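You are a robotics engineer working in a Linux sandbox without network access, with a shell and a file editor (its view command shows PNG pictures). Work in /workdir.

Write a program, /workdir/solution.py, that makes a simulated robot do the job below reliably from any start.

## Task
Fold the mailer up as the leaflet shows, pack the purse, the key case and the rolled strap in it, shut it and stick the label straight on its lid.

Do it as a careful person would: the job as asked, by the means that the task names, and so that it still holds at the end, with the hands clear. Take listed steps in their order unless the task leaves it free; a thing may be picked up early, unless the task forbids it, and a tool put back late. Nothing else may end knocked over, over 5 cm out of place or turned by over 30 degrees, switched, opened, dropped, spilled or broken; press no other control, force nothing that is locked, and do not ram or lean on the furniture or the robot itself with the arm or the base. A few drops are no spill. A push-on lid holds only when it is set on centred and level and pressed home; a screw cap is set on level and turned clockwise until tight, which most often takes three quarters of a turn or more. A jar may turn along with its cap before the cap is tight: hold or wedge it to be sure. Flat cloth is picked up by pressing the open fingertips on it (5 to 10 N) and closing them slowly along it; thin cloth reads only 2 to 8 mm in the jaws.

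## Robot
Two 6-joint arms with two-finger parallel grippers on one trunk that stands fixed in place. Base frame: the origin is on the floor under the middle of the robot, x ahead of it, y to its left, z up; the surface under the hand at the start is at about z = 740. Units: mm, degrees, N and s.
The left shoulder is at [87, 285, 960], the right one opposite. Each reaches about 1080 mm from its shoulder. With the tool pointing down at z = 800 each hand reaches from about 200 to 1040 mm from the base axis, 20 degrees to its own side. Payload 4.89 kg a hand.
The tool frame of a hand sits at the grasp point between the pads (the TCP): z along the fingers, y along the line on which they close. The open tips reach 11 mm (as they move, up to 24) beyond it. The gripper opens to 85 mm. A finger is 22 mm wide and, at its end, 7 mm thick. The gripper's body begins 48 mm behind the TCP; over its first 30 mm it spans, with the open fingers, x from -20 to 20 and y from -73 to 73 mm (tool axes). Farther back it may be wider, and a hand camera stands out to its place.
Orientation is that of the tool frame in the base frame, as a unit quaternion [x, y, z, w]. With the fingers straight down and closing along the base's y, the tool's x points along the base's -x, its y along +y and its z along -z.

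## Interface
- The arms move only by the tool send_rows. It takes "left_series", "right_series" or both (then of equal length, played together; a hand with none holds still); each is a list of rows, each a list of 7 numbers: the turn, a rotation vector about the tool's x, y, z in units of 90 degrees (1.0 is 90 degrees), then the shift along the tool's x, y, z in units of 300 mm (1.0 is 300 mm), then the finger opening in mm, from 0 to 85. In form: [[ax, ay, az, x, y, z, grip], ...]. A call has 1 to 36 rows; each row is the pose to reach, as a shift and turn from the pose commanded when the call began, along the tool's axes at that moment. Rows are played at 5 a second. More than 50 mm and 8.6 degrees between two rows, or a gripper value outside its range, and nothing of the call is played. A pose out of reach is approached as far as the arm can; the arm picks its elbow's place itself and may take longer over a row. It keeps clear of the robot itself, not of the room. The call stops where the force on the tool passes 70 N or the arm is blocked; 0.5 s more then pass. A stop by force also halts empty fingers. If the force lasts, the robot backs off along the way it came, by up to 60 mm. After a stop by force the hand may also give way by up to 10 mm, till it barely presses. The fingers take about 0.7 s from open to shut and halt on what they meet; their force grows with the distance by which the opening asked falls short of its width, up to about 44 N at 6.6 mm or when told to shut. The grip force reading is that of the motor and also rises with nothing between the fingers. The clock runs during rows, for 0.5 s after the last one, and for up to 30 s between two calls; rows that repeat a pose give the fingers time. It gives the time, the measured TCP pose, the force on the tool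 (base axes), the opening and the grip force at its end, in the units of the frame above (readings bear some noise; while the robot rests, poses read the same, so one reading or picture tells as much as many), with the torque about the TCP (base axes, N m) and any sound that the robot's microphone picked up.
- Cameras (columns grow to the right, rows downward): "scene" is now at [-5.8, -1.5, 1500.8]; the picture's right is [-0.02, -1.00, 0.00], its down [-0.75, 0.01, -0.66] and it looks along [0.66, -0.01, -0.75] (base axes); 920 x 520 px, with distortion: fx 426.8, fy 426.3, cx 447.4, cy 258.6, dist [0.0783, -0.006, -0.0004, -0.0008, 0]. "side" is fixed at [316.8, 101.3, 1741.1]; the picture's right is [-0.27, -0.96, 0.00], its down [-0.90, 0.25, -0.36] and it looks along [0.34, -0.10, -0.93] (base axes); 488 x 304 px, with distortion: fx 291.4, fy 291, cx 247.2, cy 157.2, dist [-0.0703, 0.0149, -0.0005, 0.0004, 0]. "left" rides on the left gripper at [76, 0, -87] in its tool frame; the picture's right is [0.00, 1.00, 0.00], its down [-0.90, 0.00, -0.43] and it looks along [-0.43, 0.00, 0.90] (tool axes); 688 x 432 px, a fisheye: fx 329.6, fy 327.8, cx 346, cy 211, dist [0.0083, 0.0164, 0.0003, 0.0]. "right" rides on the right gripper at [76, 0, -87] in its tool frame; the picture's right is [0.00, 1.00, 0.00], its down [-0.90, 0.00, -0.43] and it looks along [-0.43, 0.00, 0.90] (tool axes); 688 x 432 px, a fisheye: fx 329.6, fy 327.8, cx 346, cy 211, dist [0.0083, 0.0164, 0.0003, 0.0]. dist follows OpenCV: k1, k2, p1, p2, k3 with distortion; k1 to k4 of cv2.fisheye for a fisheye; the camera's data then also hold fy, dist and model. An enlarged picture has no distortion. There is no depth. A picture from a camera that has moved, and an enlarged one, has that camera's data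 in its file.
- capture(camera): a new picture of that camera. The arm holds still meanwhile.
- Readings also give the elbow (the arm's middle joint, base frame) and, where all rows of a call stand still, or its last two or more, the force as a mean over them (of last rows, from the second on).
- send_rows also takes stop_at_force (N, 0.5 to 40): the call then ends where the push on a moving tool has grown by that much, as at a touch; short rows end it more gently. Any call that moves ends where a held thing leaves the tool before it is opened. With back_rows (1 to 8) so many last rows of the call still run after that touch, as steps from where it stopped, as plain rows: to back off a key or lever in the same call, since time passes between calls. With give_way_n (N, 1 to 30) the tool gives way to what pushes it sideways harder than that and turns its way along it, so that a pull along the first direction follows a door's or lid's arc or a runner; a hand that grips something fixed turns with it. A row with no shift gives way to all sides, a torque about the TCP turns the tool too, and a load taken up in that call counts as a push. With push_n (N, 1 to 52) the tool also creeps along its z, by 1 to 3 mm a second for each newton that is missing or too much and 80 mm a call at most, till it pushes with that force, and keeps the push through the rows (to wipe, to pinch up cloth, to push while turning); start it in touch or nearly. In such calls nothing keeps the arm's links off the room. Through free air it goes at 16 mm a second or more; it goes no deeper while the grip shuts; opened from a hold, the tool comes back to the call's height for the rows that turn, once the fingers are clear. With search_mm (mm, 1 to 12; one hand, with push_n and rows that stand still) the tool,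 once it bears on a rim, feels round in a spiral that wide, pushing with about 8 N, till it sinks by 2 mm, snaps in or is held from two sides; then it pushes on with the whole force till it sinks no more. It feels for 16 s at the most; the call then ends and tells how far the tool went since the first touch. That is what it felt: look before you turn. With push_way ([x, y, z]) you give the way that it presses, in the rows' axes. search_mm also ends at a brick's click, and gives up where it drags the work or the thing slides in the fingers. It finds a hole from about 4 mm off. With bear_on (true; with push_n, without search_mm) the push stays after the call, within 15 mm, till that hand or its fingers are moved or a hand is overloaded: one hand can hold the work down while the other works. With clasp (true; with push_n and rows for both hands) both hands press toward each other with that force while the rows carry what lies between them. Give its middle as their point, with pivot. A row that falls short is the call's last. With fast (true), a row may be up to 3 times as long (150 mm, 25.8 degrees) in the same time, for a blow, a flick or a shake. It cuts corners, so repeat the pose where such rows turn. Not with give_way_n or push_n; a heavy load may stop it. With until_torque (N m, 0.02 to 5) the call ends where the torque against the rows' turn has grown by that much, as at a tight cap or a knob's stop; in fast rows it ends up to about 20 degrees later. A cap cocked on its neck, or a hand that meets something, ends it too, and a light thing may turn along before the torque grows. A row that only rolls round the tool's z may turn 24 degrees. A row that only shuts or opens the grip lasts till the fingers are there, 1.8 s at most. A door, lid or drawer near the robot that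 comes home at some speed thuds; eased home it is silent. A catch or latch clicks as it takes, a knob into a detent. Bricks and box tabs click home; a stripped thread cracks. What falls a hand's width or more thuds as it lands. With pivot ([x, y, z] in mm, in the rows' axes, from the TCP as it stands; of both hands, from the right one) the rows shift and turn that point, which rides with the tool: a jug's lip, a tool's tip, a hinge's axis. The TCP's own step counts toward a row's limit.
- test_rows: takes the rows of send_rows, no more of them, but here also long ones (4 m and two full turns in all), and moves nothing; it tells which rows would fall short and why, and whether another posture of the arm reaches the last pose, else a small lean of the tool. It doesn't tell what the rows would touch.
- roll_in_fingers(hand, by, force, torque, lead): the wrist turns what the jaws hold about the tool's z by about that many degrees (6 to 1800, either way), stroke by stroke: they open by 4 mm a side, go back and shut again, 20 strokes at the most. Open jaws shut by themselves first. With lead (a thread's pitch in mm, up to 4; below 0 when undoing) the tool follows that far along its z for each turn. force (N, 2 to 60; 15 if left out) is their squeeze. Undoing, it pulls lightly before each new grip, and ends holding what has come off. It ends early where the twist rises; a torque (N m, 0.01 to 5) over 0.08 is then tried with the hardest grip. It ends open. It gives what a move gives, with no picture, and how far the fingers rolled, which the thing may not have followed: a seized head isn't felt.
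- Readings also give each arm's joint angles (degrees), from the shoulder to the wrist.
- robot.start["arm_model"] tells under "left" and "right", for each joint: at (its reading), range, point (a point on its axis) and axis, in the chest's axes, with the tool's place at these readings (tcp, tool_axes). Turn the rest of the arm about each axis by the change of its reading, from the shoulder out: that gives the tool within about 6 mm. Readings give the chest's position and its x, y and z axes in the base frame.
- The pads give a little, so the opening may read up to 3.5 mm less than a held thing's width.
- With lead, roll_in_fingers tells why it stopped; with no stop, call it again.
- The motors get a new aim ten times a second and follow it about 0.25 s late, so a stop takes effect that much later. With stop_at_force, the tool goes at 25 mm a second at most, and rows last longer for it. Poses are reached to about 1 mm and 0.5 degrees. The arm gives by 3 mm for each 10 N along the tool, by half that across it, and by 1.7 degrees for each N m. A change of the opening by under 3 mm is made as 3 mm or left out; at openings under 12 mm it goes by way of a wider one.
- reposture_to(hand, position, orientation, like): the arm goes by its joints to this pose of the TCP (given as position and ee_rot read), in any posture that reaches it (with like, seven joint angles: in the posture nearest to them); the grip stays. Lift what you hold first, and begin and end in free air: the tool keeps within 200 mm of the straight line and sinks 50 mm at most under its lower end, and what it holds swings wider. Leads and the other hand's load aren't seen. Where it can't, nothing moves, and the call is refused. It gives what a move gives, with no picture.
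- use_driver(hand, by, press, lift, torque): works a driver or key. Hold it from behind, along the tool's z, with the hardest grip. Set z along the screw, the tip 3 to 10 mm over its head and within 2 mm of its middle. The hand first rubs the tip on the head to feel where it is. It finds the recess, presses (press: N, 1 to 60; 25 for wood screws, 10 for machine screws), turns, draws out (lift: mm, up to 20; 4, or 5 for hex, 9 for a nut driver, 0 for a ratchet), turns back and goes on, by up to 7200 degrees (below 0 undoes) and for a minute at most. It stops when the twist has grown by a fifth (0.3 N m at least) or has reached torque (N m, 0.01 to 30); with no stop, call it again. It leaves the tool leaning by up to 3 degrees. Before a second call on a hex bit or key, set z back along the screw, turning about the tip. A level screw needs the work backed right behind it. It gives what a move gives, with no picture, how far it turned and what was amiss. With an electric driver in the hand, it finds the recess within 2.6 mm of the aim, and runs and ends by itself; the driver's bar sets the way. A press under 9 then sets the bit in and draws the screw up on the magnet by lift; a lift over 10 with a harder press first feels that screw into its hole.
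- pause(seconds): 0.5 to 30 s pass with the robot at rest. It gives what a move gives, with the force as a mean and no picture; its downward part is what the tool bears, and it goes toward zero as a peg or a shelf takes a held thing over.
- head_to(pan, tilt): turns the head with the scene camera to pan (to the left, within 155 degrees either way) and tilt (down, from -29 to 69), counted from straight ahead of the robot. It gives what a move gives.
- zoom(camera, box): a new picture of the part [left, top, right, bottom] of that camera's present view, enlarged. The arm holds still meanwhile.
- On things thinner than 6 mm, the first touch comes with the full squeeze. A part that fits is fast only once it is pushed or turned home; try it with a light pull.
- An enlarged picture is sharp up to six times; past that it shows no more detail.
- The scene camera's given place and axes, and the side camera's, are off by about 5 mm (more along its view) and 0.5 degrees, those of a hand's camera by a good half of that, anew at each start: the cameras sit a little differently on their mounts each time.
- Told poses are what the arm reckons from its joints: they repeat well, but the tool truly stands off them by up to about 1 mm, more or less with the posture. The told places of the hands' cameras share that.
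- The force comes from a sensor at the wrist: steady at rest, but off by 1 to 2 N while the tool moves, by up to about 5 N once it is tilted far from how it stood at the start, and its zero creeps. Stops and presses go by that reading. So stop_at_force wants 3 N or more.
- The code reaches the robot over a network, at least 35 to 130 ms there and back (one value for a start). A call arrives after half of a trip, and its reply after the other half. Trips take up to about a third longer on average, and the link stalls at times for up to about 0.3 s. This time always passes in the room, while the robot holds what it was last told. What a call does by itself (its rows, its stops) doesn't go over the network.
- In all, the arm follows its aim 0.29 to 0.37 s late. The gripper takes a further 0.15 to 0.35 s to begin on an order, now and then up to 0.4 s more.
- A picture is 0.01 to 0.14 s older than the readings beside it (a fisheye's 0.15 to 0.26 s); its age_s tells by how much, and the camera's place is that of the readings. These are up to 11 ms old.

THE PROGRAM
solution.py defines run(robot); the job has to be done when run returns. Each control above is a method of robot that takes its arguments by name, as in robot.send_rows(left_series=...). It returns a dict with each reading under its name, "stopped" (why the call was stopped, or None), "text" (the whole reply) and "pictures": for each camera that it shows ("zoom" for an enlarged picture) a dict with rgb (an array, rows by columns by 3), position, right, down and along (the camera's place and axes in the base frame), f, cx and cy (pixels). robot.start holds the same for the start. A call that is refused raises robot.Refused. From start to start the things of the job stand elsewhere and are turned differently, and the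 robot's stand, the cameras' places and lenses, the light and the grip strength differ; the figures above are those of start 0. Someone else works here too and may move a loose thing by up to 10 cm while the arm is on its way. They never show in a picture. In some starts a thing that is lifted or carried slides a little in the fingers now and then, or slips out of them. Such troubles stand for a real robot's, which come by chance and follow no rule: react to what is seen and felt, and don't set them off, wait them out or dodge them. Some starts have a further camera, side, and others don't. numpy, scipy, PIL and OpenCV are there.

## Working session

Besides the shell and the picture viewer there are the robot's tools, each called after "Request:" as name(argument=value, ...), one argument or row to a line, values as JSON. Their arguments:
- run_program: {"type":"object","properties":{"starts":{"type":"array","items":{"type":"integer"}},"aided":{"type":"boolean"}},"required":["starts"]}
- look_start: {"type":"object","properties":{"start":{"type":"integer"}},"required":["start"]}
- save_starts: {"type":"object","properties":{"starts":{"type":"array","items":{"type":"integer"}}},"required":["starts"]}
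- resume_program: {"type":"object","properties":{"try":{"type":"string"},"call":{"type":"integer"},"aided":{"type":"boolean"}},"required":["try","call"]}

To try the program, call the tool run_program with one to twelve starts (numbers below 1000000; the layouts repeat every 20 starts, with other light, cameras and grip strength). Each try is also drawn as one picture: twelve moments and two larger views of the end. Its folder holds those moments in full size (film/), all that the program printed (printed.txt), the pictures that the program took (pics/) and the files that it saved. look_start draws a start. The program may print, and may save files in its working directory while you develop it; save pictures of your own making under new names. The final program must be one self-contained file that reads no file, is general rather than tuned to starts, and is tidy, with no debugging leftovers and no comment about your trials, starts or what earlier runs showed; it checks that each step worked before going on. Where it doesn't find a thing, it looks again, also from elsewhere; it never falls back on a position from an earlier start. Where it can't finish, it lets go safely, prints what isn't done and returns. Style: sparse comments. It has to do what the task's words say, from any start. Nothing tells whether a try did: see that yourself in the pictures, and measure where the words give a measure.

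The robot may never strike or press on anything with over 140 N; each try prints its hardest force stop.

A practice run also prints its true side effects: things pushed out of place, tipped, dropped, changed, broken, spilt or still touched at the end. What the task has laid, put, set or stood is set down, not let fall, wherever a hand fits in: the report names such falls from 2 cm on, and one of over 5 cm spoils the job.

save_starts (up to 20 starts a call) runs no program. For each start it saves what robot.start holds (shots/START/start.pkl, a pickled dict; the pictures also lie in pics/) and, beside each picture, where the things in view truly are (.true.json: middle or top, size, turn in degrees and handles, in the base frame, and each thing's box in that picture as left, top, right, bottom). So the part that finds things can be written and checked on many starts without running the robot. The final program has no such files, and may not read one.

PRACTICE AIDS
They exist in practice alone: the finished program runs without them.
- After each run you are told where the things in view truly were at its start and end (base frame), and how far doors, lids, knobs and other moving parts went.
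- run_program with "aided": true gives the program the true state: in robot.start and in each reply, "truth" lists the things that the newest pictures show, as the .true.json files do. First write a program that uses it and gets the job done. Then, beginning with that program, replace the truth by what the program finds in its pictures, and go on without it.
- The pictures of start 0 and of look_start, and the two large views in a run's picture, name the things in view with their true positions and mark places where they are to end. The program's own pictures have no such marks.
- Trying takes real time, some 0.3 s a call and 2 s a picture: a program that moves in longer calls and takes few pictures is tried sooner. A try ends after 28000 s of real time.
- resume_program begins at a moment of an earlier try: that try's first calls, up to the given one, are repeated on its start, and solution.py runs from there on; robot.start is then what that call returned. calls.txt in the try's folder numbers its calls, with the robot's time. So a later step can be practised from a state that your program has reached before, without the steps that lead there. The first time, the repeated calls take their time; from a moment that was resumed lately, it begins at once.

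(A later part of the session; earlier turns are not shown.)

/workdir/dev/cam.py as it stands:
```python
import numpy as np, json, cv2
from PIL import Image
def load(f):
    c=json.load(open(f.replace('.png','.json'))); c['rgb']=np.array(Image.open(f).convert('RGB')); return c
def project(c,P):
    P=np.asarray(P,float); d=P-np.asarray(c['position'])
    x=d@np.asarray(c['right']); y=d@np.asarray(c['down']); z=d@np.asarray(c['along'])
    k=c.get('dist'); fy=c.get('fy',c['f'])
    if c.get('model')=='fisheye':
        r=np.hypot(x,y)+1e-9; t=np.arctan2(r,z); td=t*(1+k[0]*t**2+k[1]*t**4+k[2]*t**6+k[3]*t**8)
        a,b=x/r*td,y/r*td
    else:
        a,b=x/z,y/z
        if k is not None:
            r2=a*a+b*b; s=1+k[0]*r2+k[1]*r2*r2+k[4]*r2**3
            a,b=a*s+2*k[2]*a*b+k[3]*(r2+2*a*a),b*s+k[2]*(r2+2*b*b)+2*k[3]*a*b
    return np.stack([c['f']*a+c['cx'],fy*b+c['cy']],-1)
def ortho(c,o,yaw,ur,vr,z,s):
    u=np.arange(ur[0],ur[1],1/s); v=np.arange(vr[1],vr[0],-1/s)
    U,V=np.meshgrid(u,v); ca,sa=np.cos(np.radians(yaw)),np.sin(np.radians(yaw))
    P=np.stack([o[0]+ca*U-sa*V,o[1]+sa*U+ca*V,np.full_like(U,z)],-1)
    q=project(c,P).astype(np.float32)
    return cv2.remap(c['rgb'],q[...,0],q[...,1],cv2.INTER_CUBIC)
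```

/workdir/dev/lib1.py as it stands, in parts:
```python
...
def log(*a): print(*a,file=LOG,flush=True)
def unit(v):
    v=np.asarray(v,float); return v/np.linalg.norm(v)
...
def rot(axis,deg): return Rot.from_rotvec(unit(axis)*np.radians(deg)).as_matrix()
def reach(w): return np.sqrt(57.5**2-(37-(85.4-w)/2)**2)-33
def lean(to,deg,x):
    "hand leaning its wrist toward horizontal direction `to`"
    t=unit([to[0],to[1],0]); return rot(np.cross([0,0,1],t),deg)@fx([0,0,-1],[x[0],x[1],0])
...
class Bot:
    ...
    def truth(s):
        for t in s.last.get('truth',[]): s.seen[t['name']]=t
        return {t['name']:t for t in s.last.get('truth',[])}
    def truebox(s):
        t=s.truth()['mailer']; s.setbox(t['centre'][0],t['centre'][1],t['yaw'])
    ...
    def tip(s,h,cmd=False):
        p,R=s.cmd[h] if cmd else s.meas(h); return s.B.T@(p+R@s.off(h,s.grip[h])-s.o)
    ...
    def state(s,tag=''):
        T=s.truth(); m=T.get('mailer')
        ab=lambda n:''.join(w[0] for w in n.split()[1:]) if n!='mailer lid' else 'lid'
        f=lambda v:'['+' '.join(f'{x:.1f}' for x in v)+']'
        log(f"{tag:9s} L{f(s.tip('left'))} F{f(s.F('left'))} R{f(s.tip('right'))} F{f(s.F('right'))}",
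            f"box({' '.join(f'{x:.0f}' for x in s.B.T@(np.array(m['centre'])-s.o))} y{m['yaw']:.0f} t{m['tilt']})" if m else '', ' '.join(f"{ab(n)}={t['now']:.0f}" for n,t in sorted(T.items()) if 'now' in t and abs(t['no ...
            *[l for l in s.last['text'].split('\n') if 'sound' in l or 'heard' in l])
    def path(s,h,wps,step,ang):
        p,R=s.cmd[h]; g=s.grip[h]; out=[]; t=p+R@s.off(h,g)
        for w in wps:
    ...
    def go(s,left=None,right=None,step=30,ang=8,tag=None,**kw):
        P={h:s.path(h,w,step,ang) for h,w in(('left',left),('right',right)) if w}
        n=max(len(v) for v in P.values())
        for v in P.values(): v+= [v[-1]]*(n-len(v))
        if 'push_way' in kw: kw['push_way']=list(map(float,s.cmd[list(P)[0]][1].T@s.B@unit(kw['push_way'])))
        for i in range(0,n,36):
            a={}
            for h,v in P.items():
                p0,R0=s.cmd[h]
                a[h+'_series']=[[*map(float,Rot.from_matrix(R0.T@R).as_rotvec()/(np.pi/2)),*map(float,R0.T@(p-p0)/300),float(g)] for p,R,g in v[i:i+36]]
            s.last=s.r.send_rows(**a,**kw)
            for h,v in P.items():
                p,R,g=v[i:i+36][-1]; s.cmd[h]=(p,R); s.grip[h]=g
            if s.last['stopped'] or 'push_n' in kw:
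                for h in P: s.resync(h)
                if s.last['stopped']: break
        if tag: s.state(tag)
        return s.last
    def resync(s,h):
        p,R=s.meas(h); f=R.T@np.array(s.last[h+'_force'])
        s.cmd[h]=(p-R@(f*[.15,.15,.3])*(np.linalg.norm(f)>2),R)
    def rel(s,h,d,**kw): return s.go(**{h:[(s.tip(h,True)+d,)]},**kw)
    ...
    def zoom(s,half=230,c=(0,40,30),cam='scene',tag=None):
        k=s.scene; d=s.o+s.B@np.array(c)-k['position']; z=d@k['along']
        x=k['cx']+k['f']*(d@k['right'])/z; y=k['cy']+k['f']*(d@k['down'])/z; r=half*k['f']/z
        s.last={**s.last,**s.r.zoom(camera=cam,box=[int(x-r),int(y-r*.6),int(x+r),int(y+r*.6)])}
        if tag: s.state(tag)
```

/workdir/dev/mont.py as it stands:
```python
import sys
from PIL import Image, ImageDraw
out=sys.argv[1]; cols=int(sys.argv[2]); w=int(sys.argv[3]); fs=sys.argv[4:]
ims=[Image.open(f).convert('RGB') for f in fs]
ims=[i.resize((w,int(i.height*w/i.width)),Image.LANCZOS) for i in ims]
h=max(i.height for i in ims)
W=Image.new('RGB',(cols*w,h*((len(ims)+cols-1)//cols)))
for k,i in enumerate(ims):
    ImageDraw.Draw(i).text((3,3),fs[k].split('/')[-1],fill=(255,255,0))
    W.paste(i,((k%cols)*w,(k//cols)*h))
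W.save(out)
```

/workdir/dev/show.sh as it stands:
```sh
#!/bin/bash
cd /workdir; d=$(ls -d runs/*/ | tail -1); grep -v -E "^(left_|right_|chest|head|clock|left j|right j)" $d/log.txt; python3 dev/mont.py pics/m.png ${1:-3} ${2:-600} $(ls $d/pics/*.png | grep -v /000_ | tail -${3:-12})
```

Request:
run_program(
  starts=[0],
  aided=true,
)

```text
start 0: the program ran to its end; ended at 30 s after 17 calls; force stops 0; side effects: parcel is still touched; picture: runs/010_start0/film.png
truly, at the start (base frame, mm): mailer middle [637.0, 42.0, 741.0], turned -81.0 degrees; purse middle [617.0, 347.0, 758.0], turned -77.0 degrees; mailer inside top [641.0, 43.0, 743.0], turned -81.0 degrees; key case middle [702.0, 357.0, 758.0], turned -88.0 degrees; rolled strap middle [786.0, 366.0, 759.0], turned 97.0 degrees; label middle [633.0, -272.0, 815.0], turned -82.0 degrees; label feeder middle [692.0, -263.0, 777.0], turned -82.0 degrees; mailer right inner wall middle [665.0, -138.0, 741.0], turned to 0.0 degrees (shut 90.0, open 0.0); mailer right wall top middle [660.0, -108.0, 741.0], turned to 0.0 degrees (shut 90.0, open 0.0); mailer right front ear middle [575.0, -82.0, 741.0], turned to -0.0 degrees (shut 90.0, open 0.0); mailer right outer wall middle [655.0, -77.0, 741.0], turned to -0.0 degrees (shut 90.0, open 0.0); mailer right back ear middle [734.0, -58.0, 741.0], turned to 0.0 degrees (shut 90.0, open 0.0); mailer front wall middle [557.0, 30.0, 741.0], turned to -0.0 degrees (shut 90.0, open 0.0); mailer left inner wall middle [610.0, 222.0, 741.0], turned to 0.0 degrees (shut 90.0, open 0.0); order board middle [702.0, 357.0, 744.0], turned -83.0 degrees; mailer right lid wing middle [813.0, -34.0, 741.0], turned to 0.0 degrees (shut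 90.0, open 0.0)
truly, at the end (base frame, mm): mailer middle [640.0, 42.0, 741.0], turned -81.0 degrees; purse middle [617.0, 347.0, 758.0], turned -77.0 degrees; mailer inside top [644.0, 43.0, 743.0], turned -81.0 degrees; key case middle [702.0, 357.0, 758.0], turned -88.0 degrees; rolled strap middle [786.0, 366.0, 759.0], turned 97.0 degrees; label middle [633.0, -272.0, 815.0], turned -82.0 degrees; mailer back wall middle [720.0, 55.0, 741.0], turned to 0.1 degrees (shut 90.0, open 0.0); mailer front wall middle [559.0, 29.0, 742.0], turned to -0.0 degrees (shut 90.0, open 0.0); mailer left back ear middle [701.0, 167.0, 742.0], turned to 0.1 degrees (shut 90.0, open 0.0); mailer left outer wall middle [620.0, 162.0, 742.0], turned to 0.1 degrees (shut 90.0, open 0.0); mailer right front ear middle [579.0, -83.0, 742.0], turned to -0.0 degrees (shut 90.0, open 0.0); mailer left wall top middle [615.0, 192.0, 742.0], turned to -0.0 degrees (shut 90.0, open 0.0); mailer lid middle [799.0, 68.0, 742.0], turned to -0.0 degrees (shut 90.0, open 0.0); mailer left lid wing middle [784.0, 169.0, 742.0], turned to -0.0 degrees (shut 90.0, open 0.0); mailer left front ear middle [542.0, 141.0, 741.0], turned to 0.0 degrees (shut 90.0, open 0.0); mailer left inner wall middle [611.0, 222.0, 742.0], turned to -0.0 degrees (shut 90.0, open 0.0)
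truly, parts that move: mailer right inner wall turns from 90 (shut) to 0 (open) degrees: 0 at the start, 0 to 0 on the way, 0 at the end; mailer right wall top turns from 90 (shut) to 0 (open) degrees: 0 at the start, 0 to 0 on the way, -0 at the end; mailer right front ear turns from 90 (shut) to 0 (open) degrees: -0 at the start, -0 to -0 on the way, -0 at the end; mailer right outer wall turns from 90 (shut) to 0 (open) degrees: -0 at the start, -0 to 0.1 on the way, 0.1 at the end; mailer right back ear turns from 90 (shut) to 0 (open) degrees: 0 at the start, 0 to 0 on the way, 0 at the end; mailer front wall turns from 90 (shut) to 0 (open) degrees: -0 at the start, -0 to 6.8 on the way, -0 at the end; mailer left inner wall turns from 90 (shut) to 0 (open) degrees: 0 at the start, 0 to 0 on the way, -0 at the end; mailer right lid wing turns from 90 (shut) to 0 (open) degrees: 0 at the start, 0 to 0 on the way, 0 at the end
```

```bash
/workdir/dev/show.sh 2 700
```

```text
start     L[-346.1 -67.0 302.2] F[0.0 0.0 0.0] R[214.5 -55.3 270.9] F[0.0 0.0 0.0] box(0 0 1 y-81 t0)  
over      L[-30.0 34.8 12.0] F[1.3 -0.5 -0.4] R[40.0 -114.5 60.2] F[-0.1 -0.1 -0.1] box(0 0 1 y-81 t0)  
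Lhold     L[-30.2 35.3 6.8] F[-0.6 -9.9 34.7] R[40.1 -115.1 60.8] F[0.1 -0.2 0.0] box(0 0 1 y-81 t0)  
beside    L[-30.2 35.5 6.8] F[-0.8 -9.3 34.8] R[29.9 -111.5 -0.2] F[-0.4 -0.4 -0.3] box(0 1 1 y-81 t0)  
build     L[-30.1 35.8 6.9] F[0.1 -6.6 33.8] R[30.4 -106.4 -0.1] F[1.6 -7.5 2.4] box(0 1 1 y-81 t0)  
lift      L[-30.2 36.1 6.9] F[-0.3 -6.3 33.6] R[30.1 -105.9 6.8] F[0.8 -3.8 -2.2] box(0 2 1 y-81 t0) fw=6 
lift      L[-30.1 36.2 6.9] F[-0.1 -5.9 34.0] R[30.1 -103.6 15.3] F[-0.0 -0.2 -0.8] box(0 2 1 y-81 t0)  
lift      L[-30.1 36.2 6.9] F[0.1 -6.1 33.9] R[30.3 -94.8 25.3] F[0.1 -0.8 -0.8] box(0 2 1 y-81 t0)  
off       L[-30.1 36.3 6.9] F[-0.0 -6.1 33.8] R[30.1 -109.5 25.7] F[-0.1 0.3 -0.3] box(0 2 1 y-81 t0)  
beside    L[-30.2 36.5 6.8] F[-0.1 -5.8 34.5] R[30.3 -113.7 -0.1] F[-0.2 -0.1 0.2] box(0 2 1 y-81 t0)  
build     L[-30.2 36.6 6.8] F[-0.2 -5.0 33.3] R[30.4 -105.5 0.3] F[1.9 -7.1 2.2] box(0 2 1 y-81 t0)  
lift      L[-30.1 36.8 6.8] F[0.2 -4.6 33.3] R[30.6 -104.9 6.5] F[1.6 -5.1 -2.1] box(0 2 1 y-81 t0) fw=7 
lift      L[-30.1 37.0 6.8] F[0.3 -4.2 33.3] R[30.3 -101.8 16.7] F[-0.0 -0.3 -0.4] box(0 3 1 y-81 t0)  
lift      L[-30.1 37.0 6.8] F[0.6 -4.6 33.2] R[30.1 -93.6 26.6] F[0.0 0.0 -0.7] box(0 3 1 y-81 t0)  
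off       L[-30.1 37.0 6.8] F[0.7 -4.0 33.1] R[30.0 -108.5 26.5] F[0.5 0.5 -0.1] box(0 3 1 y-81 t0)  
```

```bash
cd /workdir; cat >> dev/lib1.py <<'E'
def tipshape(g):
    z=reach(g); out=[]
    for a in np.radians(np.arange(0,91,15)):
        for sx in(-1,1):
            for y in(-g/2-6.2,g/2+6.2): out.append([sx*(6+5*np.sin(a)),y,-5+5*np.cos(a)])
    return np.array(out)
def support(R,n,g=0):
    P=tipshape(g)@R.T; d=P@n; w=np.exp((d-d.max())/0.3); q=(w@P)/w.sum(); return q+n*(d.max()-q@n)
class Hinge:
    def __init__(s,o,d,n=(0,0,1)):
        s.o=np.array(o,float); s.d=unit(d); s.n=unit(n); s.a=np.cross(s.d,s.n)
    def at(s,th,r,off=0):
        Q=rot(s.a,th); return s.o+r*(Q@s.d)+off*(Q@s.n)
    def poke(s,th,r,R,g=0,gap=0):
        n=rot(s.a,th)@s.n; return s.at(th,r,-1.5-gap)-support(R,n,g)
E
cat > dev/e1.py <<'E'
def run(robot):
    b=Bot(robot); b.scene=robot.start['pictures']['scene']; b.truebox(); b.state('start')
    RL=lean([-1,0.5],35,[-1,0]); RR=lean([0.2,-1],55,[0,1])
    b.go(left=[([-30,35,150],RL,0),([-30,35,12],)],right=[([0,-160,200],RR,0),([-40,-140,-20],)],tag='over')
    b.go(left=[(None,)]*6,push_n=25,push_way=[0,0,-1],bear_on=True,tag='Lhold')
    b.resync('right')
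    Hg=Hinge([-45,-54,1.5],[0,-1,0])
    def Rf(a): return lean([0.2,-1],55-max(0,a-60)*0.5,[0,1])
    def P(a): return (Hg.poke(a,47,Rf(a)),Rf(a))
    b.go(right=[(P(-5)[0]+[0,-30,0],),P(-5)],tag='under')
    a0=-5
    for a1 in (10,20,45,70,90,110,130,150):
        b.go(right=[P(a) for a in np.arange(a0+5,a1+1,5)]+[P(a1)]*4,tag=f'to {a1}')
        a0=max(a1-70,-5 if a1<50 else 5)
        b.go(right=[P(a) for a in np.arange(a1-5,a0-1,-5)],tag='  back')
        b.go(right=[(None,)]*15,tag='  wait')
    b.r.pause(seconds=20); b.go(right=[(None,)],tag='later')
    b.zoom()
E
cat dev/lib1.py dev/e1.py > solution.py
```

```text
(no output)
```

Request:
run_program(
  starts=[0],
  aided=true,
)

```text
start 0: the program ran to its end; ended at 113 s after 30 calls; force stops 0; side effects: parcel is still touched; picture: runs/011_start0/film.png
truly, at the start (base frame, mm): mailer middle [637.0, 42.0, 741.0], turned -81.0 degrees; purse middle [617.0, 347.0, 758.0], turned -77.0 degrees; mailer inside top [641.0, 43.0, 743.0], turned -81.0 degrees; key case middle [702.0, 357.0, 758.0], turned -88.0 degrees; rolled strap middle [786.0, 366.0, 759.0], turned 97.0 degrees; label middle [633.0, -272.0, 815.0], turned -82.0 degrees; label feeder middle [692.0, -263.0, 777.0], turned -82.0 degrees; mailer right inner wall middle [665.0, -138.0, 741.0], turned to 0.0 degrees (shut 90.0, open 0.0); mailer right wall top middle [660.0, -108.0, 741.0], turned to 0.0 degrees (shut 90.0, open 0.0); mailer right front ear middle [575.0, -82.0, 741.0], turned to -0.0 degrees (shut 90.0, open 0.0); mailer right outer wall middle [655.0, -77.0, 741.0], turned to -0.0 degrees (shut 90.0, open 0.0); mailer right back ear middle [734.0, -58.0, 741.0], turned to 0.0 degrees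 (shut 90.0, open 0.0); mailer front wall middle [557.0, 30.0, 741.0], turned to -0.0 degrees (shut 90.0, open 0.0); mailer left inner wall middle [610.0, 222.0, 741.0], turned to 0.0 degrees (shut 90.0, open 0.0); order board middle [702.0, 357.0, 744.0], turned -83.0 degrees; mailer right lid wing middle [813.0, -34.0, 741.0], turned to 0.0 degrees (shut 90.0, open 0.0)
truly, at the end (base frame, mm): mailer middle [639.0, 42.0, 741.0], turned -82.0 degrees; purse middle [617.0, 347.0, 758.0], turned -77.0 degrees; mailer inside top [643.0, 43.0, 743.0], turned -82.0 degrees; key case middle [702.0, 357.0, 758.0], turned -88.0 degrees; rolled strap middle [786.0, 366.0, 759.0], turned 97.0 degrees; label middle [633.0, -272.0, 815.0], turned -82.0 degrees; mailer back wall middle [720.0, 54.0, 741.0], turned to 0.0 degrees (shut 90.0, open 0.0); mailer left back ear middle [701.0, 166.0, 742.0], turned to 0.1 degrees (shut 90.0, open 0.0); mailer left outer wall middle [621.0, 162.0, 742.0], turned to 0.1 degrees (shut 90.0, open 0.0); mailer left wall top middle [616.0, 193.0, 742.0], turned to -0.0 degrees (shut 90.0, open 0.0); mailer lid middle [798.0, 66.0, 742.0], turned to -0.0 degrees (shut 90.0, open 0.0); mailer front wall middle [558.0, 30.0, 742.0], turned to -0.0 degrees (shut 90.0, open 0.0); mailer left lid wing middle [784.0, 167.0, 741.0], turned to 0.0 degrees (shut 90.0, open 0.0); mailer left front ear middle [543.0, 143.0, 742.0], turned to 0.0 degrees (shut 90.0, open 0.0); mailer left inner wall middle [612.0, 223.0, 742.0], turned to -0.0 degrees (shut 90.0, open 0.0); mailer right back ear middle [735.0, -58.0, 742.0], turned to 0.0 degrees (shut 90.0, open 0.0)
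truly, parts that move: mailer right inner wall turns from 90 (shut) to 0 (open) degrees: 0 at the start, 0 to 0 on the way, 0 at the end; mailer right wall top turns from 90 (shut) to 0 (open) degrees: 0 at the start, 0 to 0 on the way, 0 at the end; mailer right front ear turns from 90 (shut) to 0 (open) degrees: -0 at the start, -0 to -0 on the way, -0 at the end; mailer right outer wall turns from 90 (shut) to 0 (open) degrees: -0 at the start, -0 to -0 on the way, -0 at the end; mailer right back ear turns from 90 (shut) to 0 (open) degrees: 0 at the start, 0 to 0 on the way, 0 at the end; mailer front wall turns from 90 (shut) to 0 (open) degrees: -0 at the start, -0 to -0 on the way, -0 at the end; mailer left inner wall turns from 90 (shut) to 0 (open) degrees: 0 at the start, 0 to 0 on the way, -0 at the end; mailer right lid wing turns from 90 (shut) to 0 (open) degrees: 0 at the start, 0 to 0 on the way, 0 at the end
```

```bash
/workdir/dev/show.sh 2 700 | sed 's/L\[[^]]*\] F\[[^]]*\]//'
```

```text
start      R[214.5 -55.3 270.9] F[0.0 0.0 0.0] box(0 0 1 y-81 t0)  
over       R[29.7 -145.7 209.8] F[0.1 -0.4 -1.0] box(0 0 1 y-81 t0)  
Lhold      R[29.7 -146.2 210.1] F[-0.3 -0.6 -1.3] box(0 0 1 y-81 t0)  
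under      R[16.5 -142.6 162.6] F[0.2 -0.7 -1.1] box(0 0 1 y-81 t0)  
to 10      R[15.2 -143.2 174.3] F[-0.2 -0.9 -1.7] box(0 0 1 y-81 t0)  
  back     R[16.0 -142.8 162.7] F[-0.1 -1.2 -1.2] box(0 1 1 y-81 t0)  
  wait     R[16.1 -142.8 162.6] F[-0.3 -1.5 -0.7] box(0 1 1 y-81 t0)  
to 20      R[13.2 -142.4 181.9] F[0.1 -0.9 -1.5] box(0 1 1 y-81 t0)  
  back     R[16.8 -142.4 162.4] F[-0.3 -0.8 -0.9] box(0 1 1 y-81 t0)  
  wait     R[16.8 -142.4 162.3] F[-0.4 -0.8 -0.9] box(0 1 1 y-81 t0)  
to 45      R[6.0 -134.2 199.5] F[0.3 -1.0 -1.3] box(0 1 1 y-81 t0)  
  back     R[16.9 -143.2 162.4] F[-0.0 -0.9 -0.5] box(0 1 1 y-81 t0)  
  wait     R[16.9 -143.2 162.4] F[0.1 -1.2 -0.7] box(0 1 1 y-81 t0)  
to 70      R[-1.5 -127.9 208.8] F[0.1 -1.2 -1.3] box(0 1 1 y-81 t0)  
  back     R[21.6 -143.7 164.0] F[-0.1 -1.3 -1.0] box(0 1 1 y-81 t0)  
  wait     R[21.5 -143.7 164.1] F[-0.4 -1.2 -1.0] box(0 1 1 y-81 t0)  
to 90      R[-7.3 -118.9 213.2] F[-0.1 -0.9 -1.1] box(0 1 1 y-81 t0)  
  back     R[22.3 -143.0 173.6] F[-0.3 -1.1 -0.9] box(0 1 1 y-81 t0)  
  wait     R[22.3 -143.1 173.5] F[0.2 -1.2 -1.2] box(0 1 1 y-81 t0)  
to 110     R[-10.1 -107.9 215.1] F[-0.1 -0.9 -1.1] box(0 1 1 y-81 t0)  
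  back     R[20.3 -140.7 187.7] F[-0.0 -0.7 -1.2] box(0 1 1 y-81 t0)  
  wait     R[20.3 -140.7 187.7] F[-0.3 -0.9 -1.2] box(0 1 1 y-81 t0)  
to 130     R[-12.0 -96.5 213.0] F[-0.4 -0.6 -0.6] box(0 1 1 y-81 t0)  
  back     R[14.3 -136.8 199.7] F[-0.4 -1.2 -1.0] box(0 1 1 y-81 t0)  
  wait     R[14.3 -136.8 199.8] F[-0.5 -1.0 -0.9] box(0 1 1 y-81 t0)  
to 150     R[-12.5 -88.7 209.4] F[0.0 -1.2 -0.7] box(0 2 1 y-81 t0)  
  back     R[8.5 -133.7 209.8] F[-0.5 -1.1 -1.0] box(0 2 1 y-81 t0)  
  wait     R[8.5 -133.6 209.8] F[-0.5 -1.4 -1.2] box(0 2 1 y-81 t0)  
later      R[8.5 -133.6 209.8] F[-0.8 -1.4 -0.9] box(0 2 1 y-82 t0)  
```

```bash
cd /workdir; python3 - <<'E'
s=open('dev/lib1.py').read()
s=s.replace("            s.last=s.r.send_rows(**a,**kw)\n","""            s.last=s.r.send_rows(**a,**kw)
            for l in s.last['text'].split('\\n'):
                if not l.startswith(('left_','right_','chest','head','clock','left joints','right joints','stopped in')): log('   >',l[:300])
""")
s=s.replace(""",
            *[l for l in s.last['text'].split('\\n') if 'sound' in l or 'heard' in l])""",")")
s+='''    def wedge(s,th,L,l,R,gap=0):
        "finger side carries the edge until the panel is parallel to it, then the tip pushes the face"
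        n=rot(s.a,th)@s.n; z=R[:,2]
        if z@n>0: return s.poke(th,L-l+3,R,0,gap)
        m=unit(n-z*(n@z)); return s.at(th,L,-1.5-gap)+z*l-m*max(abs(m@R[:,0])*11+abs(m@R[:,1])*6.2,0)
'''
open('dev/lib1.py','w').write(s)
E
cat > dev/e1.py <<'E'
def run(robot):
    b=Bot(robot); b.scene=robot.start['pictures']['scene']; b.truebox(); b.state('start')
    RL=lean([-1,0.5],40,[-1,0]); RR=lean([0,-1],30,[0,-1])
    b.go(left=[([-30,35,150],RL,0),([-30,35,12],)],right=[([0,-160,200],RR,0),([-35,-150,-20],)],tag='over')
    b.go(left=[(None,)]*6,push_n=25,push_way=[0,0,-1],bear_on=True,tag='Lhold')
    b.resync('right')
    Hg=Hinge([-35,-54,1.5],[0,-1,0])
    def P(a): return (Hg.wedge(a,54,14,RR),RR)
    b.go(right=[(P(-5)[0]+[0,-30,0],),P(-5)],tag='under')
    a0=-5
    for a1 in (10,20,45,70,90,110,130,150):
        b.go(right=[P(a) for a in np.arange(a0+5,a1+1,5)]+[P(a1)]*3,tag=f'to {a1}')
        if a1==10 and b.truth()['mailer front wall']['now']<3: return
        a0=max(a1-70,-5 if a1<50 else 5)
        b.go(right=[P(a) for a in np.arange(a1-10,a0-1,-10)]+[P(a0)],tag='  back')
    b.r.pause(seconds=20); b.go(right=[(None,)],tag='later')
    b.zoom()
E
cat dev/lib1.py dev/e1.py > solution.py
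```

```text
(no output)
```

Request:
run_program(
  starts=[0],
  aided=true,
)

```text
start 0: the program ran to its end; ended at 78 s after 22 calls; force stops 0; side effects: parcel is still touched; picture: runs/012_start0/film.png
truly, at the start (base frame, mm): mailer middle [637.0, 42.0, 741.0], turned -81.0 degrees; purse middle [617.0, 347.0, 758.0], turned -77.0 degrees; mailer inside top [641.0, 43.0, 743.0], turned -81.0 degrees; key case middle [702.0, 357.0, 758.0], turned -88.0 degrees; rolled strap middle [786.0, 366.0, 759.0], turned 97.0 degrees; label middle [633.0, -272.0, 815.0], turned -82.0 degrees; label feeder middle [692.0, -263.0, 777.0], turned -82.0 degrees; mailer right inner wall middle [665.0, -138.0, 741.0], turned to 0.0 degrees (shut 90.0, open 0.0); mailer right wall top middle [660.0, -108.0, 741.0], turned to 0.0 degrees (shut 90.0, open 0.0); mailer right front ear middle [575.0, -82.0, 741.0], turned to -0.0 degrees (shut 90.0, open 0.0); mailer right outer wall middle [655.0, -77.0, 741.0], turned to -0.0 degrees (shut 90.0, open 0.0); mailer right back ear middle [734.0, -58.0, 741.0], turned to 0.0 degrees (shut 90.0, open 0.0); mailer front wall middle [557.0, 30.0, 741.0], turned to -0.0 degrees (shut 90.0, open 0.0); mailer left inner wall middle [610.0, 222.0, 741.0], turned to 0.0 degrees (shut 90.0, open 0.0); order board middle [702.0, 357.0, 744.0], turned -83.0 degrees; mailer right lid wing middle [813.0, -34.0, 741.0], turned to 0.0 degrees (shut 90.0, open 0.0)
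truly, at the end (base frame, mm): mailer middle [641.0, 43.0, 741.0], turned -82.0 degrees; purse middle [617.0, 347.0, 758.0], turned -77.0 degrees; mailer inside top [645.0, 44.0, 743.0], turned -82.0 degrees; key case middle [702.0, 357.0, 758.0], turned -88.0 degrees; rolled strap middle [786.0, 366.0, 759.0], turned 97.0 degrees; label middle [633.0, -272.0, 815.0], turned -82.0 degrees; mailer front wall middle [581.0, 34.0, 768.0], turned to 76.3 degrees (shut 90.0, open 0.0); mailer back wall middle [722.0, 55.0, 742.0], turned to 0.2 degrees (shut 90.0, open 0.0); mailer left back ear middle [704.0, 167.0, 742.0], turned to 0.1 degrees (shut 90.0, open 0.0); mailer left front ear middle [563.0, 146.0, 766.0], turned to -4.8 degrees (shut 90.0, open 0.0); mailer left outer wall middle [623.0, 163.0, 742.0], turned to 0.2 degrees (shut 90.0, open 0.0); mailer left wall top middle [619.0, 193.0, 742.0], turned to -0.0 degrees (shut 90.0, open 0.0); mailer lid middle [801.0, 66.0, 742.0], turned to -0.1 degrees (shut 90.0, open 0.0); mailer left lid wing middle [787.0, 167.0, 742.0], turned to -0.0 degrees (shut 90.0, open 0.0); mailer left inner wall middle [615.0, 223.0, 742.0], turned to -0.0 degrees (shut 90.0, open 0.0); mailer right front ear middle [596.0, -78.0, 766.0], turned to -4.8 degrees (shut 90.0, open 0.0)
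truly, parts that move: mailer right inner wall turns from 90 (shut) to 0 (open) degrees: 0 at the start, 0 to 0 on the way, 0 at the end; mailer right wall top turns from 90 (shut) to 0 (open) degrees: 0 at the start, 0 to 0 on the way, 0 at the end; mailer right front ear turns from 90 (shut) to 0 (open) degrees: -0 at the start, -18.2 to -0 on the way, -4.8 at the end; mailer right outer wall turns from 90 (shut) to 0 (open) degrees: -0 at the start, -0 to -0 on the way, -0 at the end; mailer right back ear turns from 90 (shut) to 0 (open) degrees: 0 at the start, 0 to 0 on the way, 0 at the end; mailer front wall turns from 90 (shut) to 0 (open) degrees: -0 at the start, -0 to 143.2 on the way, 76.3 at the end; mailer left inner wall turns from 90 (shut) to 0 (open) degrees: 0 at the start, 0 to 0 on the way, -0 at the end; mailer right lid wing turns from 90 (shut) to 0 (open) degrees: 0 at the start, 0 to 0 on the way, 0 at the end
```

```bash
/workdir/dev/show.sh 2 700 | sed 's/L\[[^]]*\] F\[[^]]*\]//'
```

```text
start      R[214.5 -55.3 270.9] F[0.0 0.0 0.0] box(0 0 1 y-81 t0)  
over       R[-35.0 -149.6 -19.9] F[-0.1 -0.8 -0.6] box(0 0 1 y-81 t0)  
Lhold      R[-34.9 -150.0 -19.5] F[-0.0 -0.9 -0.4] box(0 0 1 y-81 t0)  
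under      R[-35.0 -110.4 -21.9] F[-0.1 -1.1 -0.7] box(0 0 1 y-81 t0)  
to 10      R[-35.3 -110.3 -9.1] F[1.2 -2.9 -3.6] box(0 1 2 y-81 t0) fw=7 
  back     R[-35.3 -109.6 -23.4] F[-0.3 -1.0 -0.4] box(0 1 1 y-81 t0) fw=1 
to 20      R[-35.5 -108.7 -1.2] F[0.2 -5.2 -3.6] box(0 1 3 y-82 t1) bw=2 fw=11 
  back     R[-35.6 -110.0 -23.3] F[0.0 -1.2 -0.5] box(-1 1 1 y-82 t0) fw=1 
to 45      R[-35.2 -97.2 19.6] F[1.5 -6.8 -2.3] box(-1 3 2 y-82 t0) fw=39 
  back     R[-35.5 -109.8 -23.1] F[-0.6 -0.9 -0.6] box(-1 3 1 y-82 t0) fw=17 
to 70      R[-35.7 -79.2 31.0] F[1.1 -7.0 -1.5] box(-1 3 1 y-82 t0) fw=62 
  back     R[-35.5 -110.3 -13.7] F[-0.4 -1.1 -0.3] box(-1 3 1 y-82 t0) fw=30 
to 90      R[-35.5 -64.9 35.3] F[0.8 -5.5 -2.0] box(-1 3 2 y-82 t0) fw=84 
  back     R[-35.1 -107.1 -0.0] F[-0.1 -0.8 -0.2] box(-1 3 1 y-82 t0) fw=42 
to 110     R[-35.5 -49.4 35.9] F[-0.4 -5.6 -1.6] box(-0 4 1 y-82 t0) fw=106 
  back     R[-35.5 -98.4 16.6] F[-0.2 -1.0 -0.3] box(-0 4 1 y-82 t0) fw=54 
to 130     R[-35.4 -34.3 31.0] F[-0.5 -5.4 -0.2] box(-0 4 1 y-82 t0) fw=127 
  back     R[-35.4 -84.3 28.7] F[-0.1 -0.4 -0.5] box(-0 4 1 y-82 t0) fw=66 
to 150     R[-36.2 -19.9 26.1] F[-0.6 -11.0 3.3] box(-0 4 1 y-82 t0) fw=143 lfe=-18 rfe=-18 
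  back     R[-35.7 -70.6 34.5] F[0.4 -0.8 -0.6] box(-0 4 1 y-82 t0) fw=76 lfe=-5 rfe=-5 
later      R[-35.7 -70.5 34.4] F[0.3 -0.9 -0.6] box(-0 4 1 y-82 t0) fw=76 lfe=-5 rfe=-5 
```

```bash
cd /workdir
python3 - <<'E'
import sys,glob; sys.path.insert(0,'dev')
from cam import *
out=[]
for k in range(20):
    c=load(f'shots/{k}/pics/000_scene.png')
    im=ortho(c,(0,0),-90,(-650,600),(350,1250),740,0.38).copy()
    im=(255*(im/255.)**0.7).astype(np.uint8)
    cv2.putText(im,str(k),(5,20),0,0.7,(255,255,0),2)
    for x in range(400,1201,100):
        for y in range(-600,601,100): cv2.circle(im,(int((650-y)*.38),int((1250-x)*.38)),2 if (x,y)==(600,0) else 1,(255,0,0),-1)
    out.append(im)
Image.fromarray(np.vstack([np.hstack(out[i*4:i*4+4]) for i in range(5)])).save('pics/m.png')
E
```

```text
(no output)
```

View /workdir/pics/m.png

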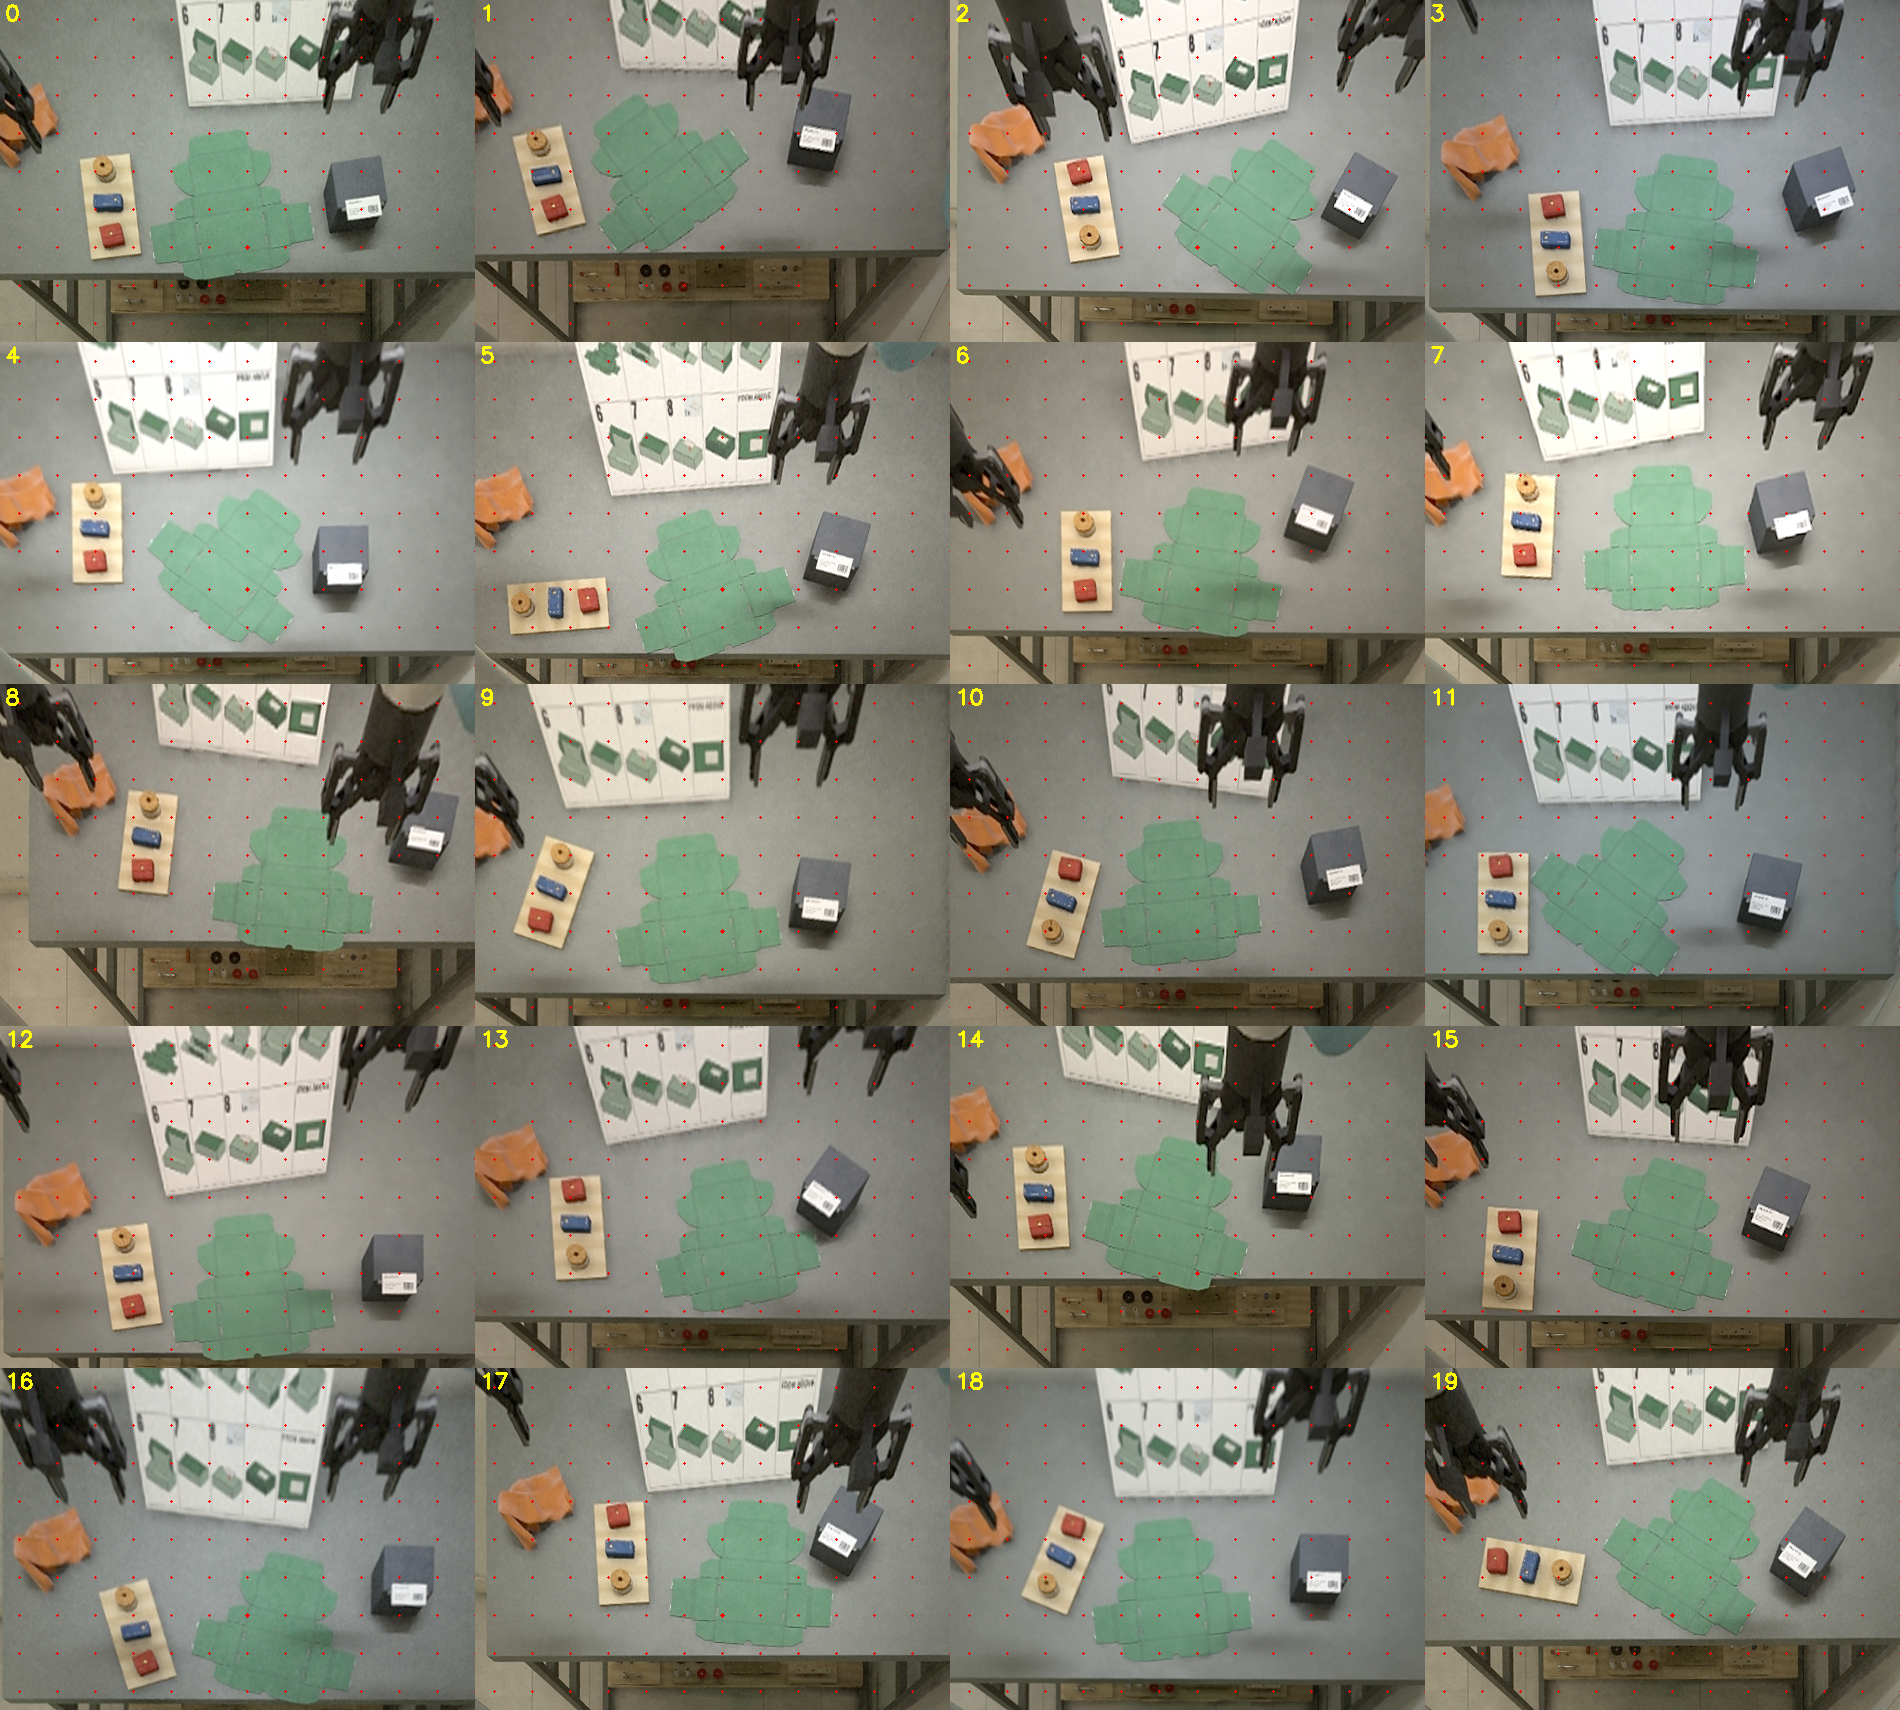

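```bash
cd /workdir; cat > dev/e1.py <<'E'
def lift(b,h,Hg,L,N,top,R,shrink=0.0,da=4):
    d=Hg.d; b.pt[h]=np.array([0,6.2*np.sign(R[:,1]@-d),0])
    e=Hg.at(0,L+5); e[2]=0
    b.resync(h)
    b.go(**{h:[(e+[0,0,60],R,0),(e+[0,0,4],)]})
    b.go(**{h:[(e+[0,0,-3],)]},stop_at_force=3,step=2,tag='table')
    b.go(**{h:[(None,)]*8},push_n=N,push_way=-d,tag='build')
    t=b.tip(h,True)
    b.go(**{h:[(t+Hg.at(a,L*(1-shrink*min(a,20)/20))-Hg.at(0,L),) for a in np.arange(da,top+1,da)]},push_n=N,push_way=-Hg.at(top/3,1)+Hg.o,tag='lift')
    b.zoom()
    b.rel(h,d*15,step=8,tag='off')
    b.rel(h,[0,0,80])
def run(robot):
    b=Bot(robot); b.scene=robot.start['pictures']['scene']; b.truebox(); b.state('start')
    RL=lean([-1,0],30,[0,-1])
    b.go(left=[([-20,0,150],RL,0),([-20,0,12],)],right=[([200,0,200],lean([0,1],0,[0,-1]),0)],tag='over')
    b.go(left=[(None,)]*6,push_n=35,push_way=[0,0,-1],bear_on=True,tag='Lhold')
    lift(b,'right',Hinge([93,0,1.5],[1,0,0]),113.5,6,32,lean([0,1],0,[0,-1]),0.01)
    b.go(right=[([150,150,150],lean([0,1],0,[1,0]))])
    lift(b,'right',Hinge([30,54,1.5],[0,1,0]),206,6,28,lean([0,1],0,[1,0]),0.01,2)
    b.go(right=[([150,50,150],),([100,-110,100],)])
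    lift(b,'right',Hinge([60,-54,1.5],[0,-1,0]),54,14,40,lean([0,1],0,[1,0]),0.0,8)
E
cat dev/lib1.py dev/e1.py > solution.py
```

```text
(no output)
```

Request:
run_program(
  starts=[9],
  aided=true,
)

```text
start 9: the program ran to its end; ended at 47 s after 25 calls; force stops 1, the hardest at 76 N; side effects: parcel is still touched; picture: runs/013_start9/film.png
truly, at the start (base frame, mm): mailer middle [579.0, 62.0, 741.0], turned -82.0 degrees; purse middle [606.0, 460.0, 758.0], turned -103.0 degrees; mailer inside top [583.0, 63.0, 743.0], turned -82.0 degrees; key case middle [687.0, 433.0, 758.0], turned -114.0 degrees; rolled strap middle [768.0, 406.0, 759.0], turned 71.0 degrees; label middle [588.0, -226.0, 815.0], turned -96.0 degrees; order board middle [687.0, 433.0, 744.0], turned -109.0 degrees; mailer left inner wall middle [553.0, 243.0, 741.0], turned to 0.0 degrees (shut 90.0, open 0.0); mailer left wall top middle [557.0, 213.0, 741.0], turned to 0.0 degrees (shut 90.0, open 0.0); mailer left outer wall middle [562.0, 182.0, 741.0], turned to -0.0 degrees (shut 90.0, open 0.0); mailer right front ear middle [516.0, -62.0, 741.0], turned to -0.0 degrees (shut 90.0, open 0.0); mailer right wall top middle [601.0, -88.0, 741.0], turned to 0.0 degrees (shut 90.0, open 0.0); mailer right outer wall middle [596.0, -57.0, 741.0], turned to -0.0 degrees (shut 90.0, open 0.0); mailer right inner wall middle [605.0, -118.0, 741.0], turned to 0.0 degrees (shut 90.0, open 0.0); label feeder middle [648.0, -233.0, 777.0], turned -96.0 degrees; mailer left back ear middle [642.0, 186.0, 741.0], turned to 0.0 degrees (shut 90.0, open 0.0)
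truly, at the end (base frame, mm): mailer middle [604.0, 69.0, 741.0], turned -76.0 degrees; purse middle [606.0, 460.0, 758.0], turned -103.0 degrees; mailer inside top [608.0, 70.0, 743.0], turned -76.0 degrees; key case middle [687.0, 433.0, 758.0], turned -114.0 degrees; rolled strap middle [768.0, 406.0, 759.0], turned 71.0 degrees; label middle [588.0, -226.0, 815.0], turned -96.0 degrees; mailer front wall middle [525.0, 50.0, 742.0], turned to 0.0 degrees (shut 90.0, open 0.0); mailer left outer wall middle [575.0, 187.0, 742.0], turned to 0.0 degrees (shut 90.0, open 0.0); mailer left front ear middle [499.0, 161.0, 742.0], turned to 0.0 degrees (shut 90.0, open 0.0); mailer back wall middle [683.0, 88.0, 741.0], turned to -0.0 degrees (shut 90.0, open 0.0); mailer left wall top middle [568.0, 217.0, 742.0], turned to -0.0 degrees (shut 90.0, open 0.0); mailer left back ear middle [655.0, 198.0, 742.0], turned to 0.0 degrees (shut 90.0, open 0.0); mailer right front ear middle [552.0, -60.0, 742.0], turned to 0.0 degrees (shut 90.0, open 0.0); mailer left inner wall middle [561.0, 246.0, 742.0], turned to -0.0 degrees (shut 90.0, open 0.0); mailer right outer wall middle [632.0, -48.0, 741.0], turned to -0.0 degrees (shut 90.0, open 0.0); mailer right back ear middle [708.0, -22.0, 742.0], turned to 0.0 degrees (shut 90.0, open 0.0)
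truly, parts that move: mailer left inner wall turns from 90 (shut) to 0 (open) degrees: 0 at the start, 0 to 0 on the way, -0 at the end; mailer left wall top turns from 90 (shut) to 0 (open) degrees: 0 at the start, 0 to 0 on the way, -0 at the end; mailer left outer wall turns from 90 (shut) to 0 (open) degrees: -0 at the start, -0 to -0 on the way, 0 at the end; mailer right front ear turns from 90 (shut) to 0 (open) degrees: -0 at the start, -0 to -0 on the way, 0 at the end; mailer right wall top turns from 90 (shut) to 0 (open) degrees: 0 at the start, 0 to 0 on the way, 0 at the end; mailer right outer wall turns from 90 (shut) to 0 (open) degrees: -0 at the start, -0 to -0 on the way, -0 at the end; mailer right inner wall turns from 90 (shut) to 0 (open) degrees: 0 at the start, 0 to 0 on the way, 0 at the end; mailer left back ear turns from 90 (shut) to 0 (open) degrees: 0 at the start, 0 to 0 on the way, 0 at the end
```

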